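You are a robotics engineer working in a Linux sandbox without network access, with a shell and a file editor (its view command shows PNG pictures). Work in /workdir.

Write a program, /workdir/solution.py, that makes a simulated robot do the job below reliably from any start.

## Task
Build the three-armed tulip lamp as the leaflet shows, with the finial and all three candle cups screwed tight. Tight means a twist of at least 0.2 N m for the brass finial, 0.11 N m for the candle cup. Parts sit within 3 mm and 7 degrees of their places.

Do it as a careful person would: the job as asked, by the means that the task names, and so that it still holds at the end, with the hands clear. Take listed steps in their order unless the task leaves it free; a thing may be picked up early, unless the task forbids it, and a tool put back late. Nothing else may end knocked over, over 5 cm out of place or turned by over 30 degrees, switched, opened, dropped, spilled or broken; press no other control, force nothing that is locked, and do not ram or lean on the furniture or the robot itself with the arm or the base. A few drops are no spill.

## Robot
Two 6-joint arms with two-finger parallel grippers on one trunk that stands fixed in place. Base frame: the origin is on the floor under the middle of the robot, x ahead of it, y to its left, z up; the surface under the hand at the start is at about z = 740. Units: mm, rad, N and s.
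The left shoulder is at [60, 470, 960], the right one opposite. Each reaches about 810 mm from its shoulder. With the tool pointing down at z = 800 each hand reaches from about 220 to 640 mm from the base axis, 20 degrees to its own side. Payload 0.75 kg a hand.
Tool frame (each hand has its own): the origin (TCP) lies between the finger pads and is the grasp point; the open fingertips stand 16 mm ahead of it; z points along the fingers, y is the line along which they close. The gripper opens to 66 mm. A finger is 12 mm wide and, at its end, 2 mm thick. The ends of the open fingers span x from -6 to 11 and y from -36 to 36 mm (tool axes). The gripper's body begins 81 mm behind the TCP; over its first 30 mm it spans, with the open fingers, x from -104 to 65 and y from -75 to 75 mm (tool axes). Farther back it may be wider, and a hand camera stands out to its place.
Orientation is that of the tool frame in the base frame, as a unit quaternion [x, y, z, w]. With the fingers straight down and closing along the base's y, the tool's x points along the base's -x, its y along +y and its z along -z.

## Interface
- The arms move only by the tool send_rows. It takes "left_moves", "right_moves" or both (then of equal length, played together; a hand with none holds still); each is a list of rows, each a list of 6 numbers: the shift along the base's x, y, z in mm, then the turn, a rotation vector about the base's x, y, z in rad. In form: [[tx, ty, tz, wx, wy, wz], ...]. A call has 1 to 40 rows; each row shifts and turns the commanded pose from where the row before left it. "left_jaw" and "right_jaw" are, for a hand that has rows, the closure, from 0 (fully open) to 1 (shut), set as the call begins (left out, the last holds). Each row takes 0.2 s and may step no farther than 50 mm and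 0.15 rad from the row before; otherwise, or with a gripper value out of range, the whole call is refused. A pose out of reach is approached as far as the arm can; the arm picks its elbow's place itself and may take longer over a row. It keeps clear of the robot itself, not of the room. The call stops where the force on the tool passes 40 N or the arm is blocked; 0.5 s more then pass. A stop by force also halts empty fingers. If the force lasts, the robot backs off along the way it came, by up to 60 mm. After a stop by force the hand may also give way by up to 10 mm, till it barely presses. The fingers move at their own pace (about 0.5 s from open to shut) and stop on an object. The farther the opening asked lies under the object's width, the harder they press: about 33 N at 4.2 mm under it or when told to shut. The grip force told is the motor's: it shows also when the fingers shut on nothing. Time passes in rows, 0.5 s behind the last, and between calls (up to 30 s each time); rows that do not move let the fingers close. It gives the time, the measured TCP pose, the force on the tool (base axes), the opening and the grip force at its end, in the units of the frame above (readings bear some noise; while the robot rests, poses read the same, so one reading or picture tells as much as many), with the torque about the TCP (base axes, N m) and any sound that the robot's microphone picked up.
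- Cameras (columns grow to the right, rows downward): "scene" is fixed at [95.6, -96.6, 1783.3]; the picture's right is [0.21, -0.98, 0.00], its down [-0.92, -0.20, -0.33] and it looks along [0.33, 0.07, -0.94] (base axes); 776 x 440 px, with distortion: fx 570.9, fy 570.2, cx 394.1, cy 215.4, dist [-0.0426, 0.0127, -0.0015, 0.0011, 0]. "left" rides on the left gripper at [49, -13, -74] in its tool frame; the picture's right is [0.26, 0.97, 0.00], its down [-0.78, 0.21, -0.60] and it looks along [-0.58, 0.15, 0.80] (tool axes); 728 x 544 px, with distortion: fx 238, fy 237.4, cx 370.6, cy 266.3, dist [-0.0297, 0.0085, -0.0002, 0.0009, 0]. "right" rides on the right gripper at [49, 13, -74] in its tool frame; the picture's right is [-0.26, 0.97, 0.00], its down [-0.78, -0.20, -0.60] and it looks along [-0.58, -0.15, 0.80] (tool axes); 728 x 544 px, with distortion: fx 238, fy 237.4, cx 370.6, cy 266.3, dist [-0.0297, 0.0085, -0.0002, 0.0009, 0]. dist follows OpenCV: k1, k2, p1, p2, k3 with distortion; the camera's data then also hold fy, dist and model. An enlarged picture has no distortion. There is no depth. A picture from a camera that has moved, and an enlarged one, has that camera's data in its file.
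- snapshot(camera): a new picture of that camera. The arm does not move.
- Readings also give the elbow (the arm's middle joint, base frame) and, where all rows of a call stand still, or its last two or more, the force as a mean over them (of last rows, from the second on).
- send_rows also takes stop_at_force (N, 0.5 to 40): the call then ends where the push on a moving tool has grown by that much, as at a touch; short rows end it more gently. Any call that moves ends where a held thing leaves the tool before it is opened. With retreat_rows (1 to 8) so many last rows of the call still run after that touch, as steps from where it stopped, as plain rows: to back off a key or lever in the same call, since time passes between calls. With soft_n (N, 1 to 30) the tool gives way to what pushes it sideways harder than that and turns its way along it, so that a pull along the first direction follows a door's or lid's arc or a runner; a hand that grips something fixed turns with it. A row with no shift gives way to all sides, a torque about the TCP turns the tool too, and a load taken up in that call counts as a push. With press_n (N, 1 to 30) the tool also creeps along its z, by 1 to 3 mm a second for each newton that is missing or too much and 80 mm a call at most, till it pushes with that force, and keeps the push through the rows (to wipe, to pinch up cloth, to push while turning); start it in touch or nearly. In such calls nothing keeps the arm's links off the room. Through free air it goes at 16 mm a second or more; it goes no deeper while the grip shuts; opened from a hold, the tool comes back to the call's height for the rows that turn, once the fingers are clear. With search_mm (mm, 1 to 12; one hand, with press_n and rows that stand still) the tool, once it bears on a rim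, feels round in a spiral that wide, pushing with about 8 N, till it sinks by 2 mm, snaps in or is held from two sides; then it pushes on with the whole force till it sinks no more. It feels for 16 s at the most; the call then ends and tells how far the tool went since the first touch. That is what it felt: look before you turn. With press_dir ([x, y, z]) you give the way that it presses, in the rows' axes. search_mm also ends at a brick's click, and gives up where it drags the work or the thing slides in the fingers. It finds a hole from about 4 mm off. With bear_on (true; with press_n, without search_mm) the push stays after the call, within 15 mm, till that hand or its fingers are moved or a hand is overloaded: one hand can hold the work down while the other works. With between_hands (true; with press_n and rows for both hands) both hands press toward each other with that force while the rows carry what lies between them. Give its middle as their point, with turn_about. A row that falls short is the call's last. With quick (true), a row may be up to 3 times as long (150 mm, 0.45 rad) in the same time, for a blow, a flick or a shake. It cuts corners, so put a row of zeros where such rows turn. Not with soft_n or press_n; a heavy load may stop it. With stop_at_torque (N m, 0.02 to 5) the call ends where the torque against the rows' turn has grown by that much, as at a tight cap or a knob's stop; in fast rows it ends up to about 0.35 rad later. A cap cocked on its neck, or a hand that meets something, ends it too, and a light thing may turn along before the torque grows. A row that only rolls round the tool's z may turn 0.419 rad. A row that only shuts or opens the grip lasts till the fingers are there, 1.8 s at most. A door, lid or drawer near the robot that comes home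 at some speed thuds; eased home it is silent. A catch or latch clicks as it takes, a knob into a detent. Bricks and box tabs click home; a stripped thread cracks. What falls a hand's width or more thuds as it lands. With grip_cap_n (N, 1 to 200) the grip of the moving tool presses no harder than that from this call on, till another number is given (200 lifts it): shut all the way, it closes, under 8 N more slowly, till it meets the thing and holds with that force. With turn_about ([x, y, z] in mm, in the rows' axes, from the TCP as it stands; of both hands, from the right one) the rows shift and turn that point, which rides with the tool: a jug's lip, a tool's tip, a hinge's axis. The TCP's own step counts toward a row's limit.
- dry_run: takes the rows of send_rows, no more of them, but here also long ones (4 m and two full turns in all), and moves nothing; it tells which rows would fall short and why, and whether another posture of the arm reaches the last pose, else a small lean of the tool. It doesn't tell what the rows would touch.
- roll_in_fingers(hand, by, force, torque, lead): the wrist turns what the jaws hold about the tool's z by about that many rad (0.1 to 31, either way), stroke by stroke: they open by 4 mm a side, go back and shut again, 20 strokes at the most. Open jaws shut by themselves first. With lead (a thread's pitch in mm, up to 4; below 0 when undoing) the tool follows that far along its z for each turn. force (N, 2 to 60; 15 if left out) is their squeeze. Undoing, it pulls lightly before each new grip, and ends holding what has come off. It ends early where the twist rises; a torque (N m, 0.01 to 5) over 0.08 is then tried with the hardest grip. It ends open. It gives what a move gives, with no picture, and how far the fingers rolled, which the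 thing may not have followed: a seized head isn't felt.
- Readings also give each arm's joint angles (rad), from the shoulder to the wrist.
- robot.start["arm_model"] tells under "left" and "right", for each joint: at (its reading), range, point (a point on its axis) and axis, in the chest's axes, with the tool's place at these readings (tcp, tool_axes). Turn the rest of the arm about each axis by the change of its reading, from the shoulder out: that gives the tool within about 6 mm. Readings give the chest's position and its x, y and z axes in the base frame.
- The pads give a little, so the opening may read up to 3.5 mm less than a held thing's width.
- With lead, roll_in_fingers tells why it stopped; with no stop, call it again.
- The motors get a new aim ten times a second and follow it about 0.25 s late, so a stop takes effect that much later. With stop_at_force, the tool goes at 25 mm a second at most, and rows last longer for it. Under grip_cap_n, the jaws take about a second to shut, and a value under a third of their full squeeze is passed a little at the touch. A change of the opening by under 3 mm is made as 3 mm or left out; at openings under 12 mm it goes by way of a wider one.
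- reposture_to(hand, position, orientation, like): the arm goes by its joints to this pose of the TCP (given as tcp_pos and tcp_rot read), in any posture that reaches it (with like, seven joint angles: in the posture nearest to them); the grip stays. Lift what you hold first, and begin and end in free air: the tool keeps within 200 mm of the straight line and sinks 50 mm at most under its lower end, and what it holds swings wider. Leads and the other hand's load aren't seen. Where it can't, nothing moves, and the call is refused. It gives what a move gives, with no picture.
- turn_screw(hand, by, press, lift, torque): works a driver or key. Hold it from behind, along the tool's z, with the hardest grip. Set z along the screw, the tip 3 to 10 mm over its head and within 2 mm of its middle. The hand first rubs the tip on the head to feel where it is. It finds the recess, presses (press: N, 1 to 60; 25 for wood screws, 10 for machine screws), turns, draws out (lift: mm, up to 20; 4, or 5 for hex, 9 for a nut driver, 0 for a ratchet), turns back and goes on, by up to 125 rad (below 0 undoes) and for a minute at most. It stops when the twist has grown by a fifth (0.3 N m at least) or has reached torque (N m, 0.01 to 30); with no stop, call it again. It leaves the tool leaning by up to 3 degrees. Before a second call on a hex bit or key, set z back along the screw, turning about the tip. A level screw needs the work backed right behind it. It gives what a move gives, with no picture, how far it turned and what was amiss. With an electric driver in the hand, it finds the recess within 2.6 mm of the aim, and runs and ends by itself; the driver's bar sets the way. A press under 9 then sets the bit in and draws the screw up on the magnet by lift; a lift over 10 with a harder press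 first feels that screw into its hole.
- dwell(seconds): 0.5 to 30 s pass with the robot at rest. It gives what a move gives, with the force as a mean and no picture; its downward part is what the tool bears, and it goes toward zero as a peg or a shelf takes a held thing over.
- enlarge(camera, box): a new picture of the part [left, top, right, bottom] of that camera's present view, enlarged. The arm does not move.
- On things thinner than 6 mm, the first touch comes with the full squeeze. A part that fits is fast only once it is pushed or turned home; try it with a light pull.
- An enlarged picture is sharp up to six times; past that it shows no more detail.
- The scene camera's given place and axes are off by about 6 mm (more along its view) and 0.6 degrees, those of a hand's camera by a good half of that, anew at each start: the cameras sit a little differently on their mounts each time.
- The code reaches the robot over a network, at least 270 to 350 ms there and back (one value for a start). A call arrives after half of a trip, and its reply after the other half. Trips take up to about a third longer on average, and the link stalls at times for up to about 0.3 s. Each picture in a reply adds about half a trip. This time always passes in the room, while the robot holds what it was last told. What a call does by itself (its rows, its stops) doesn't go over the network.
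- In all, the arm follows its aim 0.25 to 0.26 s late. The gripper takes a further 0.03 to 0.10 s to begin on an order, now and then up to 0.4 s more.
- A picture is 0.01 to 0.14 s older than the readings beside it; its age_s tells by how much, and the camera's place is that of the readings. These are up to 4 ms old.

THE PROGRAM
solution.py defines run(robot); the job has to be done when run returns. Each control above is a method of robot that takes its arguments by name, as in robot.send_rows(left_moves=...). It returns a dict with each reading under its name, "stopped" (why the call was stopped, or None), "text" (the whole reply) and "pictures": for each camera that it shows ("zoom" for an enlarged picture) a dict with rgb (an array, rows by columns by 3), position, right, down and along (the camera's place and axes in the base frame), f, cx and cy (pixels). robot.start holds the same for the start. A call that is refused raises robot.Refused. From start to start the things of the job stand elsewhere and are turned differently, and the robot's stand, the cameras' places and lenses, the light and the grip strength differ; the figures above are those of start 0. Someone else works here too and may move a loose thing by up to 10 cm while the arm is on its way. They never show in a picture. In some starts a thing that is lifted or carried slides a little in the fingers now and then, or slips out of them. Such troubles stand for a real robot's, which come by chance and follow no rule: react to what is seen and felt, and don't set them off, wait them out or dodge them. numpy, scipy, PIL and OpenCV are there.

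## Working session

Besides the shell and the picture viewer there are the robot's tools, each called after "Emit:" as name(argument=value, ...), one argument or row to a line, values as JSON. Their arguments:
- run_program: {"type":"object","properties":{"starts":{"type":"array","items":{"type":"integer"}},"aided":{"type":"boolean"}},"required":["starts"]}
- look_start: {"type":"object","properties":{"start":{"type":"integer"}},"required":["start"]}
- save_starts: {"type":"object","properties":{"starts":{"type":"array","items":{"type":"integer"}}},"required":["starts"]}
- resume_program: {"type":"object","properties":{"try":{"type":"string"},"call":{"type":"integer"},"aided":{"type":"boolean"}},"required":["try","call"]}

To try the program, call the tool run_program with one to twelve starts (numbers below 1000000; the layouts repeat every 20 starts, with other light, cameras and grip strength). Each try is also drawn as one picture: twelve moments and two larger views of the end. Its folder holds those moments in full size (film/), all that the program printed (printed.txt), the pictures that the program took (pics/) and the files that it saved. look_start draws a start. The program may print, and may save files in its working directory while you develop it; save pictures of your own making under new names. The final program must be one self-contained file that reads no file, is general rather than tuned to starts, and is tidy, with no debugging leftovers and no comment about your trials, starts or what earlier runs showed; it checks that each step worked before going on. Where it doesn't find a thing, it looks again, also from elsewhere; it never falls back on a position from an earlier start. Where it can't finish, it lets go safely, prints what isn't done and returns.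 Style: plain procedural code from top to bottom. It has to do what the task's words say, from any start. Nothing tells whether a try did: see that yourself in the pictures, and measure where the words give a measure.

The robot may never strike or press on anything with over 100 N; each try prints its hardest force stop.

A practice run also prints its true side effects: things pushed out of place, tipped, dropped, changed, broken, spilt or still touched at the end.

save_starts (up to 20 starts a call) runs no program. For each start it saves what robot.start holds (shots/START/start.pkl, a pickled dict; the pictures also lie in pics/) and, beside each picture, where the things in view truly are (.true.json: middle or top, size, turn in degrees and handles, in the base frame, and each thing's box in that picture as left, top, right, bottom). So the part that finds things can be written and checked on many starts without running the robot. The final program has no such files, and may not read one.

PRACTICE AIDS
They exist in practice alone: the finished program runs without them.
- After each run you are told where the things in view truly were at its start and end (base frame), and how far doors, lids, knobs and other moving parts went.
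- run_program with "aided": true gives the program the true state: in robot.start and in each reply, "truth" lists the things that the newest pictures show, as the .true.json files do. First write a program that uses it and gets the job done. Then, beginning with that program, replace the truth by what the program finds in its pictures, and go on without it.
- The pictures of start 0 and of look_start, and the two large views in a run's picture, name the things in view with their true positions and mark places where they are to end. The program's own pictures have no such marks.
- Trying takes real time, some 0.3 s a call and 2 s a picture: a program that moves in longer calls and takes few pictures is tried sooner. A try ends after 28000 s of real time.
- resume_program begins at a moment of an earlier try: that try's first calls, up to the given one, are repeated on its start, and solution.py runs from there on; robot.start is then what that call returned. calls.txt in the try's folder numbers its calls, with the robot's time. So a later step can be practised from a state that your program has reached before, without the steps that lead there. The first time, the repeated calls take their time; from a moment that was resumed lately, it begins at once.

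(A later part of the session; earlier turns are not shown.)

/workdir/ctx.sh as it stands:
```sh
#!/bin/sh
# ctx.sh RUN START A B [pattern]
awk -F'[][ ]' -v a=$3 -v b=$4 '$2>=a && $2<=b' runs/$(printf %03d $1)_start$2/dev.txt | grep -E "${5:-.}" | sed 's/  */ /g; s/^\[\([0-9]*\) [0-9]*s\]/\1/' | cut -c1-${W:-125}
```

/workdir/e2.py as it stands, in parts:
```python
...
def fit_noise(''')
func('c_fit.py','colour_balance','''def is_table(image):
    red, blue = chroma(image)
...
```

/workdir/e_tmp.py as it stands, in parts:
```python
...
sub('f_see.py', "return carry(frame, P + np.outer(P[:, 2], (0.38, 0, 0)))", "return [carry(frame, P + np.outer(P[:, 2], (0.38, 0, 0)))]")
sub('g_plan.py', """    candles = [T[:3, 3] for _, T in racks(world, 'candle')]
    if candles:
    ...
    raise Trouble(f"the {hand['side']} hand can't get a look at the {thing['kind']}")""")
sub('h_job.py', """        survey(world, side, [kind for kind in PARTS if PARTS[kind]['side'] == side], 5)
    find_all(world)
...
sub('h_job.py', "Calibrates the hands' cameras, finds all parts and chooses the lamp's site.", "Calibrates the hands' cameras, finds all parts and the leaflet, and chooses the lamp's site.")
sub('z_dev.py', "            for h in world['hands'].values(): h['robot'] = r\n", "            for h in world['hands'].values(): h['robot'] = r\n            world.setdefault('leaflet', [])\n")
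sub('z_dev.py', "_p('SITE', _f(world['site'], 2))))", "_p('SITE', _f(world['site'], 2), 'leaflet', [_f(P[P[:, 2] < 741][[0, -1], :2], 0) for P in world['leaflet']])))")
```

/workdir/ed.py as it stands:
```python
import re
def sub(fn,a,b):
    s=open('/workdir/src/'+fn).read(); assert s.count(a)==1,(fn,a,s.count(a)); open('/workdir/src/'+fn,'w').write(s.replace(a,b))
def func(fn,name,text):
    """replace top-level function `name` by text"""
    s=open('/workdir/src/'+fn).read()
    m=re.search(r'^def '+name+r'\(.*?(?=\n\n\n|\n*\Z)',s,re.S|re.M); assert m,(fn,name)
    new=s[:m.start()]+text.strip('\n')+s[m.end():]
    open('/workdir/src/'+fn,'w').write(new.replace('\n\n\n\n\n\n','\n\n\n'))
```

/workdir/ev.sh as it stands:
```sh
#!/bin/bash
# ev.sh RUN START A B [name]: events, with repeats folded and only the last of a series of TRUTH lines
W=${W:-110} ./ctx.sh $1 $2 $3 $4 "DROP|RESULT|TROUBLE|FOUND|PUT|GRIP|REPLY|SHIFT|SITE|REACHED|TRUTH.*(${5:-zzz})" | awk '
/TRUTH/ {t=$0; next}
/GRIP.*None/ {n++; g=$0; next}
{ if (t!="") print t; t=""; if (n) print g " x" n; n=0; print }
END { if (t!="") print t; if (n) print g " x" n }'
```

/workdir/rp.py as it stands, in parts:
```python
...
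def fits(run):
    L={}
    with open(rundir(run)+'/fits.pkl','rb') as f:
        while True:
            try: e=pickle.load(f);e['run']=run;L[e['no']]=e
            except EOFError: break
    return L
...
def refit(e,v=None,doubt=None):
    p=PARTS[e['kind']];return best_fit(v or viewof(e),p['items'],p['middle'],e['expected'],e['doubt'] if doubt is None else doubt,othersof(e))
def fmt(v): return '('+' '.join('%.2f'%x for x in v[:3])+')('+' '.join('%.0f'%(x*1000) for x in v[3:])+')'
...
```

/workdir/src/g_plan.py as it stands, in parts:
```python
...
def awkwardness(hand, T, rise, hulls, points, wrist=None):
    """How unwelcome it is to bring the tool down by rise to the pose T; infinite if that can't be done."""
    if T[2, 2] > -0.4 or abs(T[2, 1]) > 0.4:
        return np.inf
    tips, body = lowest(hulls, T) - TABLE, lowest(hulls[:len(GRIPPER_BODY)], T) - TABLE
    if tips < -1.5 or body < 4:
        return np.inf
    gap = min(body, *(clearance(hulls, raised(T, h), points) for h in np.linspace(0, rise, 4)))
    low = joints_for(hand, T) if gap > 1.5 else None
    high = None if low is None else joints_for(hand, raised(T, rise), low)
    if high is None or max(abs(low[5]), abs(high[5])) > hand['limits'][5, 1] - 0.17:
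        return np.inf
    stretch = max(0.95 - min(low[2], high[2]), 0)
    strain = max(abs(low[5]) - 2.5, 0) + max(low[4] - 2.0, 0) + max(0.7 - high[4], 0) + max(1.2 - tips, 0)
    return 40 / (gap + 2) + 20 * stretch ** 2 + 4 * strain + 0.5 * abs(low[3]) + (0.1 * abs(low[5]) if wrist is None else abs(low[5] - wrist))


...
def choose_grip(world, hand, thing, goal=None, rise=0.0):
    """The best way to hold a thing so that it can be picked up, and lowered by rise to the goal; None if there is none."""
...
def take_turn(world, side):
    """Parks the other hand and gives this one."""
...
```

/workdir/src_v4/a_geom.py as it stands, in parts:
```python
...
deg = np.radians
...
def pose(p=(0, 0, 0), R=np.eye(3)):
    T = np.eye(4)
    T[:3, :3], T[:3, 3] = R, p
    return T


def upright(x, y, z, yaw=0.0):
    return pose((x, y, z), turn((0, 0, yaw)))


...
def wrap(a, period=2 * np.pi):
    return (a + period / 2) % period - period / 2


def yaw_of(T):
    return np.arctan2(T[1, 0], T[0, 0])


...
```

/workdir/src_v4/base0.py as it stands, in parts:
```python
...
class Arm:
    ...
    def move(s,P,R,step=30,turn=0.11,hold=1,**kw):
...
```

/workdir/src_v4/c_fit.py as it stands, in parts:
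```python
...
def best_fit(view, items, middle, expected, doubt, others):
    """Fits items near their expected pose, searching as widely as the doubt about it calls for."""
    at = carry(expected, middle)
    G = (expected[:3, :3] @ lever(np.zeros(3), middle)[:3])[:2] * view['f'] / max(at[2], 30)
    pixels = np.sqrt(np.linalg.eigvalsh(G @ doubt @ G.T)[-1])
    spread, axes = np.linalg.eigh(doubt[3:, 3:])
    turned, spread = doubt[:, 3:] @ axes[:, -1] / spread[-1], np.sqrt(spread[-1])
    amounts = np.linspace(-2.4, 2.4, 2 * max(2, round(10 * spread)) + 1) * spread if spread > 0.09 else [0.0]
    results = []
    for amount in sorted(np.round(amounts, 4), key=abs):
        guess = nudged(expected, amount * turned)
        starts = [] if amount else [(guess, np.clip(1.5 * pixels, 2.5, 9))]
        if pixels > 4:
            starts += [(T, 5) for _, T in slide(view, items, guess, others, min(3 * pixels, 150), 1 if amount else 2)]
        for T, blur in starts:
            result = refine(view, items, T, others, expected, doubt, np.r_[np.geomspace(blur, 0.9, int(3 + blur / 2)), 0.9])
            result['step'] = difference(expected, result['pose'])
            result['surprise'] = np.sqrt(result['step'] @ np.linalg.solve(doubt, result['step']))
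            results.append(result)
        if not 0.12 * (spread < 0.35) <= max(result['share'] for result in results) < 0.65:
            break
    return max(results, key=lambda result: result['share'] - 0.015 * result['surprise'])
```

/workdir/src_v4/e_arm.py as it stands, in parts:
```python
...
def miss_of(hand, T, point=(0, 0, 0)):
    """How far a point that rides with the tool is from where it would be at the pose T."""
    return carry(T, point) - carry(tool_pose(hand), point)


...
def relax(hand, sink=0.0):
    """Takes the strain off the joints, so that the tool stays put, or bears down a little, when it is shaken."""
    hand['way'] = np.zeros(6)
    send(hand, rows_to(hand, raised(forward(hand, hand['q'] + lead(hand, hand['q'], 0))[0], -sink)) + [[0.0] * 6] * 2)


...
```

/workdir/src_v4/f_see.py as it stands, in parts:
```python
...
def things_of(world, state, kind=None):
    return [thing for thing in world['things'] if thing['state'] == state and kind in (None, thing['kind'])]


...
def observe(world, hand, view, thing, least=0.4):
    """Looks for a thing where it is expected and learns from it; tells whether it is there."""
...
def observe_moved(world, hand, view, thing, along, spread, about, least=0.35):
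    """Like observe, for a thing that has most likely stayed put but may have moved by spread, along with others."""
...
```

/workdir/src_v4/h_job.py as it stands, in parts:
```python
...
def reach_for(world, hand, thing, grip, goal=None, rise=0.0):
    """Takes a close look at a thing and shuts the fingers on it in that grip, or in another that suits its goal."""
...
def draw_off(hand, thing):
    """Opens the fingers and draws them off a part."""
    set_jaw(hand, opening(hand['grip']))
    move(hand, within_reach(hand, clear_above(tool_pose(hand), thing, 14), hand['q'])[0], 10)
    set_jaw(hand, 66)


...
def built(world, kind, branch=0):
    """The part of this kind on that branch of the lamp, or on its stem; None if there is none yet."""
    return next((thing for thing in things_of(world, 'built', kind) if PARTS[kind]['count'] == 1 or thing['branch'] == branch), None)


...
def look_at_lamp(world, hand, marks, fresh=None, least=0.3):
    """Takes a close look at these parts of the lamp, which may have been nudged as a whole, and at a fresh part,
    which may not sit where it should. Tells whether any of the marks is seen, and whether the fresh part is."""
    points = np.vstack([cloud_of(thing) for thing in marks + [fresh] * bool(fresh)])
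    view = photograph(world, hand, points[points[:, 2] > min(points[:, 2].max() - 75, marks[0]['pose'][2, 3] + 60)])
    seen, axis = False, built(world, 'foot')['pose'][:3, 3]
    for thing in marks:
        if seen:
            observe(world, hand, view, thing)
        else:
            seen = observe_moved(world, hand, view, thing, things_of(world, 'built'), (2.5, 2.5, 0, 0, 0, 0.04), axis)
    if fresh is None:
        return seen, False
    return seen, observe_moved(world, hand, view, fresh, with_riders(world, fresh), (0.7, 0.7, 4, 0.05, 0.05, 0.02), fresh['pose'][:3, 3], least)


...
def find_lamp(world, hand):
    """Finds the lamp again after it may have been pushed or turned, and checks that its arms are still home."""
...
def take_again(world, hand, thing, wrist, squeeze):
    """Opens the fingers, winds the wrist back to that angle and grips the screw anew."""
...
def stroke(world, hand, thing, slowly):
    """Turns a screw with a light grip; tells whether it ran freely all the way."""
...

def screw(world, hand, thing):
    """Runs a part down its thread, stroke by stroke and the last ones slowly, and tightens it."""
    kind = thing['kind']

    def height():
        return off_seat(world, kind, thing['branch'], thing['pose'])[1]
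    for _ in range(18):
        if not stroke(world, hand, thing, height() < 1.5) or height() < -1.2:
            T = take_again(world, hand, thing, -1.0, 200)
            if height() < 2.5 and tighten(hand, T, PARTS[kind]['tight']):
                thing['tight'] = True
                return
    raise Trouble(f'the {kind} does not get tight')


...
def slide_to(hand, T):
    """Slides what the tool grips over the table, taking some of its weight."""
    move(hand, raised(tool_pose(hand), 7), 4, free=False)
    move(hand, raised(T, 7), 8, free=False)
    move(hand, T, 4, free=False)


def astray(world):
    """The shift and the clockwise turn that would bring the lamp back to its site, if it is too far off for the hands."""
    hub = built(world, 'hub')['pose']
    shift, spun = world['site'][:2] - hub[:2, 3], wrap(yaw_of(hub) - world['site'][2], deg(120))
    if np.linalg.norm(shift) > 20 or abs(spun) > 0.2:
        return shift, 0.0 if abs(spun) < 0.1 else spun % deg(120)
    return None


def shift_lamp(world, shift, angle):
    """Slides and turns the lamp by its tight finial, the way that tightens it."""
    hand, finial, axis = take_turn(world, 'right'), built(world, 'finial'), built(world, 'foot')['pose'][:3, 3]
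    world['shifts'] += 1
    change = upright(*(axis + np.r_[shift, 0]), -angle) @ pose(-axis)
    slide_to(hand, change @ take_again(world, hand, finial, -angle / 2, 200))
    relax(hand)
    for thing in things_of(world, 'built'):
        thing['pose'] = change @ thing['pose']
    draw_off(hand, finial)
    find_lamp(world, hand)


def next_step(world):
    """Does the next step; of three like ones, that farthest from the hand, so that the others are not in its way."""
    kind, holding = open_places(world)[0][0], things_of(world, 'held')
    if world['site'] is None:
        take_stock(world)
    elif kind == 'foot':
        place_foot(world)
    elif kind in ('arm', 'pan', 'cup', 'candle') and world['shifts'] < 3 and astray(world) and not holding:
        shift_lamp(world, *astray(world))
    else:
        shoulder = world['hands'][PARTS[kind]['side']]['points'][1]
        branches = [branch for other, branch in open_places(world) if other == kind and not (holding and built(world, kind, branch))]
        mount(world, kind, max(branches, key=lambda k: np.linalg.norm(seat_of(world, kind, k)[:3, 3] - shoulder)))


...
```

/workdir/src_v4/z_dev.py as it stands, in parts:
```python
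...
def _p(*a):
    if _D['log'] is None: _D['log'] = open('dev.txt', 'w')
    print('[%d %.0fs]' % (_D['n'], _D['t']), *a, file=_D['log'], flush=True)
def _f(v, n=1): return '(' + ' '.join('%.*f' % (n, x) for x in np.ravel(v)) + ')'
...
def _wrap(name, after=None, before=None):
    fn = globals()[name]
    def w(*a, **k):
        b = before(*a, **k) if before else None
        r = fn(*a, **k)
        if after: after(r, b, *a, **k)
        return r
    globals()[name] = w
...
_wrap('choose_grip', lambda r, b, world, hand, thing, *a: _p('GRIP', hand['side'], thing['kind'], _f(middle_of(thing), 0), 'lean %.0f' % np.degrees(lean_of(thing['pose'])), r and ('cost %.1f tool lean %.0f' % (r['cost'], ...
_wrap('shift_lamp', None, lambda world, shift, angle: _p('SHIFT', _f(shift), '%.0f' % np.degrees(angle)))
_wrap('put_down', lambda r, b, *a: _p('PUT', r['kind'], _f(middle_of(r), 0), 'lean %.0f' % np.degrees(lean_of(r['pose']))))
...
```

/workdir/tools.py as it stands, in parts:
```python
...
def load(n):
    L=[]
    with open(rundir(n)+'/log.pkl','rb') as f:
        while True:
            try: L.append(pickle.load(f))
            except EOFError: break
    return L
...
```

```bash
cd /workdir && ./ev.sh 26 15 0 1400 "foot|hub|cup" | head -90
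```

```text
125 SITE (265.00 -35.00 0.26) leaflet ['(555 2 568 723)']
128 GRIP right foot (433 -70 806) lean 0 cost 0.0 tool lean 0 cpu 0.3
144 TRUTH lamp foot (269 -38 806) yaw -92.0 tilt 0
154 GRIP right bead (342 -273 754) lean 0 cost 0.0 tool lean 0 cpu 2.6
197 REACHED bead 0 -1.6 True (1.01 0.15 -1.29)(6 -3 -783)
206 GRIP right hub (240 -388 756) lean 0 cost 0.0 tool lean 0 cpu 0.5
245 TRUTH lamp hub (265 -33 844) yaw 43.0 tilt 0
247 REACHED hub 0 -1.7 True (0.52 0.22 -1.31)(-23 13 2079)
257 GRIP right finial (293 -463 764) lean 0 cost 0.0 tool lean 0 cpu 1.2
290 REACHED finial 0 6.9 True (0.33 -0.26 7.12)(1 3 3138)
302 TRUTH lamp hub (266 -26 844) yaw 34.0 tilt 0
410 SHIFT (-7.1 -5.8) 106
423 TRUTH lamp hub (267 -24 846) yaw 27.0 tilt 2
423 REPLY stopped in row 8 (right hand): the held thing left the tool; the commanded 
427 TRUTH lamp hub (265 -25 844) yaw 27.0 tilt 0
436 GRIP left arm (258 164 782) lean 0 cost 0.0 tool lean 0 cpu 0.5
456 TROUBLE the arm is held so that it cannot be put in its place
462 TROUBLE the arm is held so that it cannot be put in its place
481 PUT arm (258 164 782) lean 1
485 SHIFT (-3.8 -4.2) 103
497 TRUTH lamp foot (265 -34 806) yaw -105.0 tilt 0
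498 REPLY stopped in row 20 (right hand): the held thing left the tool; the commanded
502 TRUTH lamp hub (264 -28 844) yaw 23.0 tilt 0
510 GRIP left arm (258 164 782) lean 0 cost 0.0 tool lean 0 cpu 0.4
534 TROUBLE the place for the arm is not seen
540 TROUBLE the arm is held so that it cannot be put in its place
559 PUT arm (258 164 782) lean 0
563 SHIFT (-2.6 -2.7) 99
576 TRUTH lamp hub (264 -31 844) yaw 21.0 tilt 0
587 GRIP left arm (258 164 782) lean 0 cost 0.0 tool lean 0 cpu 0.5
611 TROUBLE the place for the arm is not seen
631 REACHED arm 2 -0.7 True (1.00 -0.21 -0.73)(-1 -2 -2)
640 GRIP left arm (313 165 782) lean 0 cost 0.0 tool lean 0 cpu 0.4
659 TROUBLE the arm is held so that it cannot be put in its place
667 TROUBLE the arm is held so that it cannot be put in its place
685 PUT arm (313 165 782) lean 0
694 GRIP left arm (313 165 782) lean 0 cost 0.0 tool lean 0 cpu 0.4
728 REACHED arm 1 -0.2 True (-0.35 0.32 -0.32)(7 -3 5)
738 GRIP left arm (368 166 782) lean 1 cost 2.4 tool lean 11 cpu 1.3
781 REACHED arm 0 0.1 True (-0.36 0.11 -0.12)(2 6 0)
792 GRIP left pan (423 110 746) lean 0 cost 1.7 tool lean 20 cpu 3.0
832 REACHED pan 2 -2.8 True (1.59 -1.07 -2.68)(-11 45 -1833)
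841 GRIP left pan (432 186 746) lean 0 cost 0.9 tool lean 10 cpu 2.0
879 REACHED pan 1 -3.4 True (-0.05 0.63 -2.66)(14 35 1047)
889 GRIP left pan (482 306 746) lean 0 cost 0.0 tool lean 0 cpu 1.8
923 REACHED pan 0 -2.3 True (-0.04 -0.78 -2.26)(-14 9 -1833)
934 GRIP right cup (311 -201 759) lean 0 cost 0.0 tool lean 0 cpu 1.6
955 REPLY stopped in row 5 (right hand): the held thing left the tool; the commanded 
955 TROUBLE the cup has slipped out of the fingers
961 FOUND cup (354 -323 759) lean 0 axis (-0.00 -0.00 1.00)
974 GRIP right cup (354 -323 759) lean 0 cost 0.0 tool lean 0 cpu 1.2
1015 REACHED cup 0 -0.0 True (1.37 -1.46 1.02)(-37 16 -2618)
1106 GRIP right cup (330 -358 759) lean 0 cost 0.0 tool lean 0 cpu 0.4
1149 REACHED cup 2 0.1 True (1.51 1.98 0.67)(49 27 2357)
1234 GRIP right cup (402 -463 759) lean 0 cost 0.0 tool lean 0 cpu 0.4
1250 REPLY stopped in row 5 (right hand): the held thing left the tool; the commanded 
1250 TROUBLE the cup has slipped out of the fingers
1257 FOUND cup (402 -463 759) lean 0 axis (-0.00 -0.00 1.00)
1270 GRIP right cup (402 -463 759) lean 0 cost 0.0 tool lean 0 cpu 0.5
1308 REACHED cup 1 0.7 True (0.23 -1.35 2.49)(12 17 789)
1380 GRIP left candle (529 126 782) lean 0 cost 1.7 tool lean 20 cpu 2.4
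```

```bash
cd /workdir && W=150 ./ctx.sh 26 16 200 470 "TRUTH|STROKE|TIGHTEN|BUILT|REACHED|TROUBLE|SHIFT|fit.*(hub|foot)|REPLY" | head -120
```

```text
200 TRUTH lamp hub (261 -29 880) yaw 45.0 tilt 1
201 TRUTH lamp hub (261 -29 875) yaw 45.0 tilt 1
202 TRUTH lamp hub (261 -29 870) yaw 45.0 tilt 1
203 TRUTH lamp hub (261 -28 864) yaw 45.0 tilt 1
204 TRUTH lamp hub (261 -28 857) yaw 45.0 tilt 1
205 TRUTH lamp hub (261 -28 854) yaw 45.0 tilt 1
206 TRUTH lamp hub (261 -28 847) yaw 45.0 tilt 1
207 TRUTH lamp hub (261 -28 844) yaw 45.0 tilt 0
209 fit#186 209 hub check_grip z2.1 sh0.55 n422 su2.0 (-0.17 -0.01 0.35)(1 16 -0)
209 fit#187 209 hub check_grip z2.1 sh0.55 n427 su0.2 (-0.18 -0.02 0.35)(1 16 -0)
209 REACHED hub 0 -1.4 True (0.28 0.54 -1.45)(-4 -1 2089)
216 fit#188 216 foot look_at_lamp z3.0 sh0.66 n322 su0.6 (0.10 0.27 0.32)(4 -1 -0)
216 fit#189 216 foot look_at_lamp z3.0 sh0.66 n321 su0.6 (0.10 0.27 0.32)(4 -1 0)
216 fit#191 216 hub look_at_lamp z3.0 sh0.48 n427 su2.0 (0.47 -0.39 -1.41)(2 10 -11)
216 fit#192 216 hub look_at_lamp z3.0 sh0.48 n423 su0.9 (0.46 -0.49 -1.51)(-2 13 -12)
216 BUILT hub 0 True True (0.06 0.36 -0.03)(-1 1 2085)
217 fit#193 217 hub review z1.0 sh0.55 n434 su0.7 (0.11 -0.14 -0.81)(-4 5 -1)
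217 fit#194 217 foot review z1.0 sh0.75 n421 su1.6 (-0.45 0.80 -2.45)(6 3 0)
236 TRUTH brass finial (301 -486 775) yaw -111.0 tilt 0
237 TRUTH brass finial (301 -486 784) yaw -111.0 tilt 0
238 TRUTH brass finial (301 -486 796) yaw -111.0 tilt 0
241 TRUTH brass finial (249 -84 918) yaw 37.0 tilt 0
242 TRUTH brass finial (244 -38 918) yaw 53.0 tilt 0
244 fit#208 244 hub look_at_lamp z3.6 sh0.48 n467 su1.0 (0.07 0.36 -0.44)(-5 5 -2)
244 fit#209 244 hub look_at_lamp z3.6 sh0.48 n467 su0.9 (0.07 0.36 -0.46)(-5 5 -2)
244 fit#210 244 foot look_at_lamp z3.6 sh0.60 n333 su2.7 (-1.24 0.62 -1.11)(6 7 -0)
245 TRUTH brass finial (266 -34 920) yaw 54.0 tilt 1
246 TRUTH brass finial (265 -34 914) yaw 54.0 tilt 1
247 TRUTH brass finial (264 -33 910) yaw 54.0 tilt 0
248 TRUTH brass finial (264 -33 905) yaw 54.0 tilt 0
249 TRUTH brass finial (264 -32 900) yaw 54.0 tilt 0
250 TRUTH brass finial (265 -35 916) yaw 53.0 tilt 1
251 TRUTH brass finial (265 -33 910) yaw 53.0 tilt 0
252 TRUTH brass finial (264 -32 904) yaw 53.0 tilt 0
253 TRUTH brass finial (265 -32 899) yaw 53.0 tilt 1
254 TRUTH brass finial (264 -34 916) yaw 54.0 tilt 1
255 TRUTH brass finial (263 -32 908) yaw 53.0 tilt 0
256 TRUTH brass finial (264 -32 904) yaw 53.0 tilt 1
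257 TRUTH brass finial (266 -33 900) yaw 53.0 tilt 1
258 TRUTH brass finial (266 -33 915) yaw 54.0 tilt 0
259 TRUTH brass finial (265 -32 910) yaw 54.0 tilt 1
260 TRUTH brass finial (264 -33 902) yaw 53.0 tilt 1
262 TRUTH brass finial (264 -34 895) yaw 54.0 tilt 1
263 TRUTH brass finial (265 -33 891) yaw 54.0 tilt 0
265 REACHED finial 0 7.1 True (0.04 -0.23 7.22)(-3 -4 2621)
270 fit#213 270 hub look_at_lamp z3.2 sh0.47 n388 su1.0 (-0.31 0.20 -0.68)(-5 2 1)
270 fit#214 270 hub look_at_lamp z3.2 sh0.47 n390 su0.8 (-0.33 0.21 -0.68)(-5 3 1)
270 fit#215 270 foot look_at_lamp z3.2 sh0.59 n173 su2.1 (-1.23 0.07 -0.38)(2 13 -0)
276 STROKE finial True 5.40 twist 0.07 (0.2 6.5)
280 fit#218 280 hub look_at_lamp z3.2 sh0.50 n388 su2.3 (0.25 -0.13 -0.90)(-5 4 -1)
280 fit#219 280 hub look_at_lamp z3.2 sh0.50 n387 su1.1 (0.26 -0.13 -0.95)(-5 3 -1)
280 fit#220 280 foot look_at_lamp z3.2 sh0.58 n171 su1.8 (-1.06 0.08 -0.60)(2 10 -0)
291 STROKE finial True 5.39 twist 0.05 (0.2 5.5)
295 fit#223 295 hub look_at_lamp z3.2 sh0.50 n387 su1.2 (-0.13 -0.07 -0.44)(-6 4 0)
295 fit#224 295 hub look_at_lamp z3.2 sh0.50 n389 su0.9 (-0.14 -0.07 -0.46)(-6 4 0)
295 fit#225 295 foot look_at_lamp z3.2 sh0.58 n170 su1.5 (-0.83 0.01 -0.31)(1 9 -0)
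301 TRUTH brass finial (265 -33 888) yaw -153.0 tilt 0
301 STROKE finial True 5.39 twist 0.08 (0.2 4.6)
305 fit#228 305 hub look_at_lamp z3.3 sh0.47 n387 su1.4 (0.12 -0.14 -0.25)(-4 5 -0)
305 fit#229 305 hub look_at_lamp z3.3 sh0.47 n389 su0.9 (0.13 -0.14 -0.28)(-5 5 -0)
305 fit#230 305 foot look_at_lamp z3.3 sh0.58 n175 su1.3 (-0.72 0.05 -0.22)(1 8 -0)
312 STROKE finial True 5.39 twist 0.07 (0.1 3.6)
316 fit#233 316 hub look_at_lamp z3.1 sh0.16 n391 su2.3 (-0.02 0.65 -0.93)(-3 1 -5)
316 fit#234 316 hub look_at_lamp z3.1 sh0.13 n387 su1.4 (0.07 -0.39 -0.59)(-3 2 52)
316 fit#235 316 foot look_at_lamp z3.1 sh0.55 n171 su1.5 (-0.69 -0.16 0.07)(-2 8 0)
316 fit#236 316 foot look_at_lamp z3.1 sh0.57 n171 su0.6 (-0.97 -0.28 0.23)(1 -2 -0)
322 STROKE finial True 5.40 twist 0.02 (0.2 2.9)
326 fit#239 326 hub look_at_lamp z3.2 sh0.15 n387 su1.9 (0.01 0.66 -1.16)(1 -0 -6)
326 fit#240 326 hub look_at_lamp z3.2 sh0.16 n359 su3.1 (-6.01 2.04 -0.95)(3 2 -62)
326 fit#241 326 foot look_at_lamp z3.2 sh0.56 n174 su1.3 (-0.66 -0.20 -0.09)(-3 7 0)
326 fit#242 326 foot look_at_lamp z3.2 sh0.57 n169 su0.6 (-0.91 -0.36 -0.05)(1 -2 -0)
332 TRUTH brass finial (265 -33 885) yaw 4.0 tilt 0
332 STROKE finial True 5.39 twist 0.05 (0.2 2.0)
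336 fit#245 336 hub look_at_lamp z3.2 sh0.15 n384 su1.4 (-0.17 0.41 -0.41)(3 5 -3)
336 fit#246 336 hub look_at_lamp z3.2 sh0.14 n377 su1.1 (0.54 -0.31 -0.91)(1 0 26)
336 fit#247 336 foot look_at_lamp z3.2 sh0.56 n175 su1.4 (-0.75 -0.17 -0.18)(-2 7 -0)
336 fit#248 336 foot look_at_lamp z3.2 sh0.57 n170 su0.6 (-0.97 -0.24 -0.06)(1 -2 -0)
343 TRUTH lamp foot (264 -32 806) yaw -123.0 tilt 0
343 STROKE finial True 5.39 twist 0.03 (0.2 1.0)
347 fit#251 347 hub look_at_lamp z3.4 sh0.17 n364 su1.6 (0.65 0.70 -0.40)(-3 -1 6)
347 fit#252 347 hub look_at_lamp z3.4 sh0.16 n360 su1.2 (-0.03 0.67 -1.10)(4 4 7)
347 fit#253 347 foot look_at_lamp z3.4 sh0.55 n191 su1.5 (0.10 0.96 -0.91)(6 -4 -0)
347 fit#254 347 foot look_at_lamp z3.4 sh0.55 n191 su1.2 (0.09 0.99 -0.89)(5 -4 -0)
354 STROKE finial False 0.55 twist -0.15 (0.1 1.2)
358 fit#257 358 hub look_at_lamp z3.5 sh0.14 n362 su1.5 (0.37 0.42 0.91)(-4 1 2)
358 fit#258 358 hub look_at_lamp z3.5 sh0.18 n355 su1.6 (1.17 0.64 -0.33)(-12 2 2)
358 fit#259 358 foot look_at_lamp z3.5 sh0.62 n202 su1.4 (-0.78 0.15 1.10)(1 5 0)
358 fit#260 358 foot look_at_lamp z3.5 sh0.59 n204 su0.9 (-1.07 0.53 0.45)(3 -4 -0)
376 TIGHTEN True (0.14 0.22 0.22 0.25 0.20 0.31 0.23 0.31 0.31) turned 0.200
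382 fit#263 382 hub look_at_lamp z4.1 sh0.16 n393 su2.8 (0.53 0.79 0.97)(-4 5 3)
382 fit#264 382 hub look_at_lamp z4.1 sh0.19 n393 su1.0 (0.92 1.06 0.06)(7 -1 -7)
382 fit#265 382 foot look_at_lamp z4.1 sh0.54 n199 su1.1 (-0.40 0.57 0.21)(3 4 0)
382 fit#266 382 foot look_at_lamp z4.1 sh0.55 n198 su1.0 (-0.62 0.99 -0.31)(-1 -5 -0)
382 BUILT finial 0 True True (-0.09 -0.14 0.89)(-1 -1 2621)
383 fit#270 383 hub review z1.0 sh0.27 n374 su1.5 (1.13 -0.37 -2.99)(2 -3 -7)
386 fit#274 386 foot find_lamp z1.0 sh0.58 n228 su0.6 (0.57 0.23 0.11)(0 -3 0)
386 fit#275 386 foot find_lamp z1.0 sh0.53 n245 su1.2 (0.33 -1.50 0.05)(9 3 0)
386 fit#276 386 hub find_lamp z1.0 sh0.22 n450 su1.3 (0.76 -0.23 -1.47)(-3 0 0)
386 fit#277 386 hub find_lamp z1.0 sh0.22 n455 su1.3 (0.68 -0.26 -1.66)(-2 3 -11)
393 fit#281 393 hub review z1.0 sh0.52 n331 su4.1 (-13.45 10.06 -3.62)(-38 24 -18)
393 fit#282 393 foot review z1.0 sh0.65 n511 su2.0 (-1.58 -1.31 0.10)(-7 7 -2)
410 TRUTH lamp arm (260 165 791) yaw -90.0 tilt 0
411 TRUTH lamp arm (259 166 800) yaw -90.0 tilt 0
412 TRUTH lamp arm (259 164 813) yaw -90.0 tilt 1
415 TRUTH lamp arm (224 -79 894) yaw -107.0 tilt 0
417 fit#290 417 hub look_at_lamp z2.9 sh0.16 n376 su1.8 (-0.78 1.73 -1.14)(-0 -4 -4)
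417 fit#291 417 hub look_at_lamp z2.9 sh0.18 n372 su1.2 (-0.68 1.73 -0.81)(0 -5 -25)
417 TROUBLE the place for the arm is not seen
419 TRUTH lamp arm (224 -80 909) yaw -106.0 tilt 0
420 fit#293 420 hub review z1.0 sh0.22 n373 su3.4 (-0.71 1.16 -2.28)(-2 -5 -1)
422 TRUTH lamp arm (279 -57 1009) yaw -60.0 tilt 19
423 fit#294 423 foot find_lamp z1.0 sh0.57 n161 su0.9 (0.31 -1.18 0.55)(-6 -1 -0)
423 fit#295 423 foot find_lamp z1.0 sh0.59 n161 su0.5 (0.68 -2.90 -2.05)(1 -1 -0)
423 fit#296 423 hub find_lamp z1.0 sh0.28 n371 su3.7 (-6.40 0.45 -21.39)(-1 4 -3)
423 fit#297 423 hub find_lamp z1.0 sh0.60 n408 su2.3 (0.30 1.21 -1.31)(4 -1 -383)
425 TRUTH lamp arm (206 -62 898) yaw -128.0 tilt 0
427 fit#300 427 hub look_at_lamp z2.9 sh0.59 n379 su2.5 (-0.75 1.12 -0.47)(9 -13 -1)
427 fit#301 427 hub look_at_lamp z2.9 sh0.59 n376 su1.9 (-0.74 1.11 -0.42)(9 -13 -0)
428 TRUTH lamp arm (228 -77 897) yaw -128.0 tilt 1
429 TRUTH lamp arm (228 -78 891) yaw -128.0 tilt 0
```

```bash
cd /workdir && W=150 ./ctx.sh 26 16 448 482 "." | head -50; python3 - <<'EOF'
from tools import *
L=load((26,16))
for n,name,kw,r in L:
    if 452<=n<=468 and name=='send_rows':
        print(n,len(kw.get('right_moves',[])),kw.get('right_jaw'),np.round(r['right_tcp_pos'],1),r['right_ft_force'],r['right_wrist_torque'],r['right_grip_width'],r['right_grip_force'],r['right_joint angles'][6],[ (t['name'][-6:],t['yaw']) for t in r.get('truth',[]) if 'foot' in t['name'] or 'finial' in t['name'] or 'hub' in t['name']])
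EOF
```

```text
448 move l 3 free (243.9 -60.2 917.4) miss (0.17 -0.20 1.55)(-1 -0 1) F (2 -4 -6)
449 fit#304 449 hub look_at_lamp z1.8 sh0.50 n292 su1.2 (-0.03 0.32 -0.14)(4 -9 -1)
449 fit#305 449 hub look_at_lamp z1.8 sh0.51 n280 su1.2 (0.01 0.32 -0.10)(4 -10 -1)
449 fit#306 449 arm look_at_lamp z1.8 sh0.78 n270 su0.8 (0.08 -0.09 0.60)(-7 7 1)
449 fit#307 449 arm look_at_lamp z1.8 sh0.78 n271 su0.4 (-0.00 -0.13 0.88)(-7 12 1)
449 BUILT arm 1 True True (0.18 -0.02 0.05)(-5 5 0)
450 fit#308 450 finial review z1.0 sh0.41 n97 su2.3 (-0.21 -0.10 -0.79)(16 -4 -0)
450 fit#309 450 arm review z1.0 sh0.72 n274 su0.8 (0.12 -0.11 -0.42)(-4 -0 -1)
450 SHIFT (0.7 1.6) 97
451 move l 39 free (310.0 410.0 1000.0) miss (1.65 0.11 0.09)(-0 -1 2) F (12 -2 2)
453 move r 30 free (263.6 -37.2 934.5) miss (2.00 1.35 0.66)(4 3 -1) F (1 3 6)
454 fit#310 454 hub look_at_lamp z4.2 sh0.48 n246 su1.7 (0.69 1.25 -0.51)(4 2 2)
454 fit#311 454 hub look_at_lamp z4.2 sh0.48 n249 su0.8 (0.68 1.26 -0.47)(4 2 3)
454 fit#312 454 foot look_at_lamp z4.2 sh0.61 n190 su2.1 (0.94 0.37 0.88)(7 -10 -0)
454 fit#313 454 finial look_at_lamp z4.2 sh0.42 n131 su2.7 (-0.39 -0.27 0.21)(1 -5 0)
454 fit#314 454 finial look_at_lamp z4.2 sh0.34 n111 su1.5 (0.29 -0.97 -4.54)(29 -18 -0)
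455 move r 7 free (263.5 -37.2 911.9) miss (-1.58 -0.60 -1.40)(6 7 -2) F (0 3 5)
456 move r 3 free (263.5 -37.2 905.9) miss (-2.43 0.09 -1.61)(4 7 0) F (2 3 5)
457 move r 3 free (263.5 -37.2 900.9) miss (1.20 -0.66 -0.57)(2 2 3) F (3 4 6)
458 move r 2 free (263.5 -37.2 895.9) miss (0.00 0.43 -1.11)(1 3 -0) F (1 4 6)
461 move r 3 touch (264.3 -37.5 903.6) miss (0.96 1.73 6.64)(9 -5 -2) F (-0 -2 -12)
462 TRUTH lamp arm (225 -79 854) yaw -130.0 tilt 1
463 move r 60 touch (264.3 -34.9 902.9) miss (-1.65 3.12 4.89)(15 -3 -15) F (-0 -6 1)
464 move r 2 touch (264.3 -34.9 895.9) miss (-1.72 3.12 -2.06)(8 3 -6) F (6 6 10)
467 move r 6 free (265.9 -38.2 938.7) miss (-0.55 0.25 1.46)(4 -1 2) F (-1 -1 -9)
469 dry every row 
470 move r 38 free (264.9 -35.3 904.7) miss (-0.18 -0.60 -2.00)(3 -2 1) F (2 4 5)
471 fit#315 471 foot find_lamp z1.0 sh0.60 n315 su2.6 (2.22 -1.72 -1.15)(-6 -9 0)
471 fit#316 471 foot find_lamp z1.0 sh0.61 n331 su0.7 (2.61 -1.62 -0.63)(4 3 0)
471 fit#317 471 hub find_lamp z1.0 sh0.23 n356 su2.3 (-1.98 0.57 -3.75)(-0 -8 6)
471 fit#318 471 hub find_lamp z1.0 sh0.22 n363 su2.0 (-1.82 0.60 -3.49)(-2 -7 -0)
472 dry every row 
473 move r 2 free (264.8 -34.8 911.6) miss (-0.09 1.27 1.44)(1 2 -1) F (-0 -1 -8)
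474 fit#319 474 hub look_at_lamp z2.3 sh0.16 n361 su1.0 (-0.09 0.13 -1.02)(2 -1 -6)
474 fit#320 474 hub look_at_lamp z2.3 sh0.16 n361 su1.1 (1.32 0.71 -0.47)(-5 4 5)
474 fit#321 474 arm look_at_lamp z2.3 sh0.01 n257 su0.3 (0.11 0.23 -0.09)(1 1 -0)
474 fit#322 474 arm look_at_lamp z2.3 sh0.01 n253 su0.3 (0.05 0.20 0.09)(10 5 0)
475 dry every row 
477 move r 52 free (222.9 6.3 922.6) miss (-0.55 1.05 0.69)(-2 2 3) F (1 1 5)
478 fit#323 478 hub look_at_lamp z2.6 sh0.16 n352 su2.0 (-0.68 -1.48 -1.28)(4 -5 -7)
478 fit#324 478 hub look_at_lamp z2.6 sh0.25 n361 su2.7 (-2.99 -1.71 -1.04)(6 -1 -90)
478 fit#325 478 arm look_at_lamp z2.6 sh0.09 n258 su1.7 (0.41 -0.30 -0.24)(-11 1 -13)
478 fit#326 478 arm look_at_lamp z2.6 sh0.09 n267 su1.0 (0.05 -0.57 -2.71)(-26 1 -5)
478 BUILT arm 1 False True (0.26 -0.09 0.07)(-7 6 -1)
479 move r 33 free (310.0 -410.0 1000.0) miss (0.93 -0.11 0.68)(1 -2 3) F (10 3 4)
481 dry every row 
481 GRIP left arm (312 159 781) lean 1 cost 0.0 tool lean 1 cpu 0.4
452 1 0.4545454545454546 [ 308.8 -405.9  997.4] [0.7, -0.4, 0.9] [-0.1, 0.1, 0.0] 35.5 0.0 0.255 [('p foot', -123.0), ('mp hub', 22.0), ('finial', 30.0)]
453 31 None [264.1 -39.  933.1] [1.2, 3.3, 5.8] [-0.26, 0.15, -0.04] 35.5 0.1 -0.845 [('p foot', -123.0), ('mp hub', 22.0), ('finial', 30.0)]
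455 11 None [267.1 -37.4 912.7] [0.1, 2.9, 5.4] [-0.28, 0.02, 0.04] 35.5 0.1 -0.843 [('p foot', -123.0), ('mp hub', 22.0), ('finial', 30.0)]
456 7 None [267.9 -38.1 906.9] [1.7, 2.9, 4.8] [-0.33, 0.1, 0.04] 35.5 0.1 -0.843 [('p foot', -123.0), ('mp hub', 22.0), ('finial', 30.0)]
457 7 None [264.3 -37.2 900.9] [2.6, 3.5, 6.0] [-0.31, 0.05, 0.02] 35.5 0.0 -0.838 [('p foot', -123.0), ('mp hub', 22.0), ('finial', 30.0)]
458 6 None [265.5 -38.5 896.4] [1.4, 3.6, 6.5] [-0.3, 0.08, -0.02] 35.5 0.0 -0.843 [('p foot', -123.0), ('mp hub', 22.0), ('finial', 30.0)]
459 3 None [265.7 -37.9 895.7] [5.3, 12.9, 1.7] [-0.25, 0.14, -0.02] 35.5 0.0 -0.843 [('p foot', -123.0), ('mp hub', 22.0), ('finial', 30.0)]
460 1 1.0 [266.4 -38.3 895.9] [1.9, 3.2, 0.4] [0.04, 0.01, -0.01] 23.6 32.8 -0.843 [('p foot', -123.0), ('mp hub', 22.0), ('finial', 30.0)]
461 7 None [265.4 -40.1 896.3] [-0.3, -2.2, -12.3] [0.23, -0.15, -0.04] 23.6 32.9 -0.845 [('p foot', -123.0), ('mp hub', 22.0), ('finial', 30.0)]
462 40 None [267.6 -38.1 897.1] [-3.4, -11.3, 0.6] [0.1, 0.1, 0.37] 23.6 33.1 0.394 [('p foot', -124.0), ('mp hub', 20.0), ('finial', 23.0)]
463 21 None [269.3 -38.5 897.5] [-0.5, -5.7, 1.1] [-0.15, 0.24, 0.25] 23.6 33.1 0.838 [('p foot', -124.0), ('mp hub', 20.0), ('finial', 22.0)]
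464 6 None [269.3 -38.5 897.4] [6.1, 6.2, 9.8] [-0.58, 0.33, 0.19] 23.6 33.0 0.848 [('p foot', -124.0), ('mp hub', 19.0), ('finial', 22.0)]
465 3 None [269.3 -38.6 897.4] [4.9, 13.4, 6.6] [-0.6, 0.13, 0.06] 23.6 33.2 0.85 [('p foot', -124.0), ('mp hub', 19.0), ('finial', 22.0)]
466 1 0.4545454545454546 [269.2 -38.7 897.4] [0.6, 3.1, 0.8] [-0.13, 0.06, 0.02] 35.5 0.0 0.85 [('p foot', -124.0), ('mp hub', 19.0), ('finial', 22.0)]
467 7 None [269.7 -39.  936.7] [-1.4, -1.1, -8.6] [0.24, -0.16, -0.02] 35.5 0.2 0.85 [('p foot', -124.0), ('mp hub', 19.0), ('finial', 22.0)]
468 1 0.0 [270.  -38.5 936.9] [2.3, 5.3, 3.2] [-0.31, 0.13, -0.02] 65.5 0.0 0.85 [('p foot', -124.0), ('mp hub', 19.0), ('finial', 22.0)]
```

```bash
cd /workdir && ls -d runs/026*/pics; python3 - <<'EOF'
from ed import *
sub('c_fit.py', """        starts = [] if amount else [(guess, np.clip(1.5 * pixels, 2.5, 9))]
""", """        starts = [(guess, 9)] * bool(pixels <= 4) if amount else [(guess, np.clip(1.5 * pixels, 2.5, 9))]
""")
EOF
cat > t_hub.py <<'EOF'
from rp import *
import time
run=(26,16)
for no in (233,239,245,251,257,263,276,290):
    e=fits(run)[no]
    d=e['doubt'].copy(); d[5,5]+=0.45**2
    t=time.time(); r=refit(e,doubt=d)
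    print(no,e['label'],'->','%.2f'%r['share'],fmt(r['step']),'%.1f'%r['surprise'],'%.1fs'%(time.time()-t))
EOF
python3 t_hub.py
```

```text
runs/026_start13/pics
runs/026_start14/pics
runs/026_start15/pics
runs/026_start16/pics
runs/026_start18/pics
runs/026_start19/pics
runs/026_start21/pics
runs/026_start3/pics
233 316 hub look_at_lamp z3.1 sh0.16 n391 su2.3 -> 0.51 (0.00 0.81 -0.48)(-11 -2 -328) 4.4 1.1s
239 326 hub look_at_lamp z3.2 sh0.15 n387 su1.9 -> 0.49 (0.03 0.81 -0.52)(-10 -3 -328) 4.3 1.1s
245 336 hub look_at_lamp z3.2 sh0.15 n384 su1.4 -> 0.49 (0.08 0.92 -0.56)(-9 -2 -328) 3.7 1.0s
251 347 hub look_at_lamp z3.4 sh0.17 n364 su1.6 -> 0.53 (0.98 0.93 -0.40)(-4 2 -345) 2.2 1.1s
257 358 hub look_at_lamp z3.5 sh0.14 n362 su1.5 -> 0.28 (1.50 0.64 1.75)(-6 4 -406) 3.6 1.1s
263 382 hub look_at_lamp z4.1 sh0.16 n393 su2.8 -> 0.44 (0.82 1.02 -0.17)(7 4 -381) 3.1 1.1s
276 386 hub find_lamp z1.0 sh0.22 n450 su1.3 -> 0.68 (0.13 0.96 -0.40)(2 2 -384) 2.1 0.2s
290 417 hub look_at_lamp z2.9 sh0.16 n376 su1.8 -> 0.49 (-0.26 1.86 -0.31)(7 -13 -376) 2.5 1.2s
```

```bash
cd /workdir && python3 - <<'EOF'
from ed import *
sub('g_plan.py', "hand['limits'][5, 1] - 0.17:", "hand['limits'][5, 1] - 0.1:")
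sub('g_plan.py', "    strain = max(abs(low[5]) - 2.5, 0) + max(low[4]", "    strain = max(abs(low[5]) - 2.5, 8 * (abs(low[5]) - 2.76), 0) + max(low[4]")
sub('h_job.py', """    seen, axis = False, built(world, 'foot')['pose'][:3, 3]
    for thing in marks:
        if seen:
            observe(world, hand, view, thing)
        else:
            seen = observe_moved(world, hand, view, thing, things_of(world, 'built'), (2.5, 2.5, 0, 0, 0, 0.04), axis)
""", """    seen, lamp, axis = False, things_of(world, 'built'), built(world, 'foot')['pose'][:3, 3]
    for thing in marks:
        if seen:
            observe(world, hand, view, thing)
        else:
            seen = any(observe_moved(world, hand, view, thing, lamp, (2.5, 2.5, 0, 0, 0, spin), axis)
                       for spin in [0.04] + [0.45] * (thing['kind'] == 'hub'))
""")
sub('h_job.py', '''def screw(world, hand, thing):''', '''def align_hub(world, hand, finial):
    """The hub is loose on the stem till the finial is tight. If it has turned too far, takes it by a socket and turns it back."""
    hub = built(world, 'hub')
    angle = wrap(world['site'][2] - yaw_of(hub['pose']), deg(120))
    if not -0.2 < angle < 0.3:
        draw_off(hand, finial)
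        grip = choose_grip(world, hand, hub)
        if grip:
            reach_for(world, hand, hub, grip)
            for _ in range(4):
                hub['pose'] = hub['pose'] @ upright(0, 0, 0, angle / 4)
                move(hand, hub['pose'] @ hand['grip']['pose'], 6, free=False)
            relax(hand)
            draw_off(hand, hub)
            find_lamp(world, hand)


def screw(world, hand, thing):''')
sub('h_job.py', """    for _ in range(18):
        if not stroke(""", """    for _ in range(18):
        if kind == 'finial' and height() < 2.5:
            align_hub(world, hand, thing)
        if not stroke(""")
func('h_job.py', 'astray', '''
def astray(world):
    """The shift that would bring the lamp back to its site."""
    return np.r_[world['site'][:2] - built(world, 'foot')['pose'][:2, 3], 0]
''')
func('h_job.py', 'shift_lamp', '''
def shift_lamp(world):
    """Slides the lamp by its tight finial back to where both hands reach it."""
    hand, finial = take_turn(world, 'right'), built(world, 'finial')
    world['shifts'] += 1
    T = take_again(world, hand, finial, 0, 200)
    slide_to(hand, pose(astray(world)) @ T)
    relax(hand)
    for thing in things_of(world, 'built'):
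        thing['pose'] = pose(-miss_of(hand, T) * (1, 1, 0)) @ thing['pose']
    draw_off(hand, finial)
    find_lamp(world, hand)
''')
sub('h_job.py', """world['shifts'] < 3 and astray(world) and not holding:
        shift_lamp(world, *astray(world))""", """world['shifts'] < 3 and np.linalg.norm(astray(world)) > 22 and not holding:
        shift_lamp(world)""")
sub('z_dev.py', "_wrap('shift_lamp', None, lambda world, shift, angle: _p('SHIFT', _f(shift), '%.0f' % np.degrees(angle)))", "_wrap('shift_lamp', None, lambda world: _p('SHIFT', _f(astray(world))))\n_wrap('align_hub', lambda r, b, world, *a: abs(b - yaw_of(built(world, 'hub')['pose'])) > 0.01 and _p('SHIFT hub', '%.0f %.0f' % (np.degrees(b), np.degrees(yaw_of(built(world, 'hub')['pose'])))), lambda world, *a: yaw_of(built(world, 'hub')['pose']))")
EOF
for s in 3 13 14 15 16 18 19 21; do echo "== $s"; W=100 ./ctx.sh 26 $s 0 3000 "TIGHTEN|BUILT (cup|finial)" ; done
```

```text
== 3
458 TIGHTEN True (0.16 0.13 0.20 0.20 0.14 0.27 0.17 0.28 0.27 0.27 0.25 0.24 0.26 0.29 0.31) turned
463 BUILT finial 0 True True (-0.16 -0.01 0.53)(0 -0 -2878)
886 TIGHTEN True (0.13 0.13 0.11 0.16 0.18 0.18 0.11 0.10 0.05 0.03 0.10 0.11 0.19 0.15 0.20 0.18 0.
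891 BUILT cup 0 True True (0.06 -0.37 0.46)(3 -2 3141)
1005 TIGHTEN True (0.07 0.15 0.15 0.17 0.19 0.20) turned 0.167
1011 BUILT cup 1 True True (0.16 -0.08 -0.32)(2 1 779)
1120 TIGHTEN True (0.10 0.11 0.11 0.18 0.14 0.19 0.22) turned 0.194
1126 BUILT cup 2 True True (0.08 -0.04 -0.23)(-2 1 -535)
== 13
390 TIGHTEN True (0.09 0.08 0.15 0.21 0.23 0.26 0.30 0.23 0.35) turned 0.220
396 BUILT finial 0 True True (-0.09 0.01 0.29)(-0 -1 -2880)
826 TIGHTEN True (0.10 0.10 0.15 0.14 0.14 0.13 0.16 0.17 0.21 0.19) turned 0.254
831 BUILT cup 2 True True (0.12 -0.07 0.73)(-1 2 -1309)
944 TIGHTEN True (0.14 0.10 0.19 0.17 0.20 0.19) turned 0.132
950 BUILT cup 0 True True (0.20 -0.09 0.13)(3 -0 1571)
1064 TIGHTEN True (0.11 0.03 0.06 0.07 0.05 0.10 0.11 0.12 0.15 0.11 0.21 0.22) turned 0.315
1070 BUILT cup 1 True True (0.07 -0.05 -0.54)(-1 0 -786)
== 14
373 TIGHTEN True (0.11 0.06 0.09 0.10 0.16 0.16 0.20 0.16 0.17 0.17 0.18 0.22 0.18 0.19 0.17 0.15 0.
379 BUILT finial 0 True True (-0.10 0.14 0.35)(-1 -1 -3140)
840 TIGHTEN True (-0.04 -0.01 0.04 0.12 0.09 0.11 0.14 0.15 0.12 0.16 0.18 0.19 0.22) turned 0.364
845 BUILT cup 0 True True (0.11 0.81 0.57)(7 1 2356)
973 TIGHTEN True (0.02 0.01 0.04 0.08 0.07 0.08 0.09 0.12 0.11 0.09 0.13 0.17 0.12 0.17 0.10 0.11 0.
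979 BUILT cup 1 True True (-1.31 -0.43 0.95)(3 -4 1307)
1094 TIGHTEN True (0.10 0.05 0.08 0.11 0.10 0.15 0.13 0.19 0.22) turned 0.259
1100 BUILT cup 2 True True (0.08 -0.14 -0.08)(-2 1 -782)
== 15
402 TIGHTEN True (0.08 0.14 0.18 0.14 0.17 0.23 0.23 0.21 0.17 0.16 0.22 0.24 0.21 0.29 0.22 0.26 0.
407 BUILT finial 0 True True (-0.00 0.09 0.58)(-0 0 3138)
1094 TIGHTEN True (0.09 0.13 0.18 0.16 0.21 0.15 0.20 0.17 0.18 0.20 0.23) turned 0.238
1100 BUILT cup 0 True True (0.35 -0.55 -0.25)(-3 7 -2618)
1224 TIGHTEN True (0.12 0.10 0.15 0.15 0.19 0.20) turned 0.152
1229 BUILT cup 2 True True (0.00 0.38 -0.41)(8 2 2357)
1367 TIGHTEN True (-0.12 -0.01 -0.03 0.14 0.26) turned 0.124
1373 BUILT cup 1 True True (0.01 -0.25 0.98)(1 1 789)
== 16
376 TIGHTEN True (0.14 0.22 0.22 0.25 0.20 0.31 0.23 0.31 0.31) turned 0.200
382 BUILT finial 0 True True (-0.09 -0.14 0.89)(-1 -1 2621)
== 18
338 TIGHTEN True (0.15 0.12 0.24 0.17 0.20 0.25 0.25 0.27 0.36) turned 0.250
343 BUILT finial 0 True True (-0.09 0.14 0.66)(1 -1 -3141)
754 TIGHTEN True (0.02 0.08 0.09 0.04 0.17 0.09 0.14 0.18 0.11 0.20 0.14 0.18 0.25) turned 0.348
759 BUILT cup 2 True True (0.18 0.49 1.15)(-6 -18 -3141)
869 TIGHTEN True (0.04 0.12 0.15 0.19 0.18 0.17 0.14 0.21 0.18 0.20 0.19 0.18 0.21) turned 0.328
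875 BUILT cup 0 True True (0.01 0.01 1.16)(2 -1 2882)
973 TIGHTEN True (-0.01 0.16 0.13 0.20 0.22) turned 0.104
979 BUILT cup 1 True True (0.07 -0.18 -0.47)(-1 1 265)
== 19
341 TIGHTEN True (0.18 0.11 0.17 0.19 0.16 0.27 0.18 0.23 0.24 0.23 0.21 0.24 0.27 0.24 0.31 0.27) t
346 BUILT finial 0 True True (-0.04 0.04 0.26)(-0 -0 -2617)
737 TIGHTEN True (0.10 0.11 0.07 0.01 0.08 0.04 0.11 0.11 0.15 0.15 0.22 0.15 0.22 0.15 0.18 0.21) t
742 BUILT cup 0 True True (0.18 -0.12 0.41)(3 -0 2619)
858 TIGHTEN True (0.03 0.17 0.17 0.10 0.14 -0.05 0.03 0.07 0.19 0.17 0.20 0.17 0.20 0.21) turned 0.3
864 BUILT cup 1 True True (0.07 -0.00 0.25)(1 -0 1310)
978 TIGHTEN True (0.14 0.10 0.10 0.14 0.17 0.16 0.20 0.13 0.14 0.14 0.22 0.32) turned 0.276
984 BUILT cup 2 True True (0.32 0.83 -0.03)(-7 2 -781)
== 21
373 TIGHTEN True (0.13 0.14 0.10 0.15 0.11 0.22 0.29 0.16 0.30 0.21 0.34 0.31) turned 0.263
379 BUILT finial 0 True True (-0.11 0.03 0.14)(-0 -1 -2876)
796 TIGHTEN True (0.23 0.18) turned 0.008
801 BUILT cup 0 True True (0.57 0.55 1.06)(4 2 2616)
913 TIGHTEN True (0.13 0.16 0.13 0.18 0.19 0.19 0.17 0.20 0.25) turned 0.214
919 BUILT cup 1 True True (0.20 0.08 0.20)(2 -0 1309)
1033 TIGHTEN True (0.05 0.13 0.08 0.14 0.17 0.21 0.13 0.15 0.16 0.17 0.19 0.25) turned 0.297
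1039 BUILT cup 2 True True (0.44 -0.55 0.10)(-6 6 -788)
```

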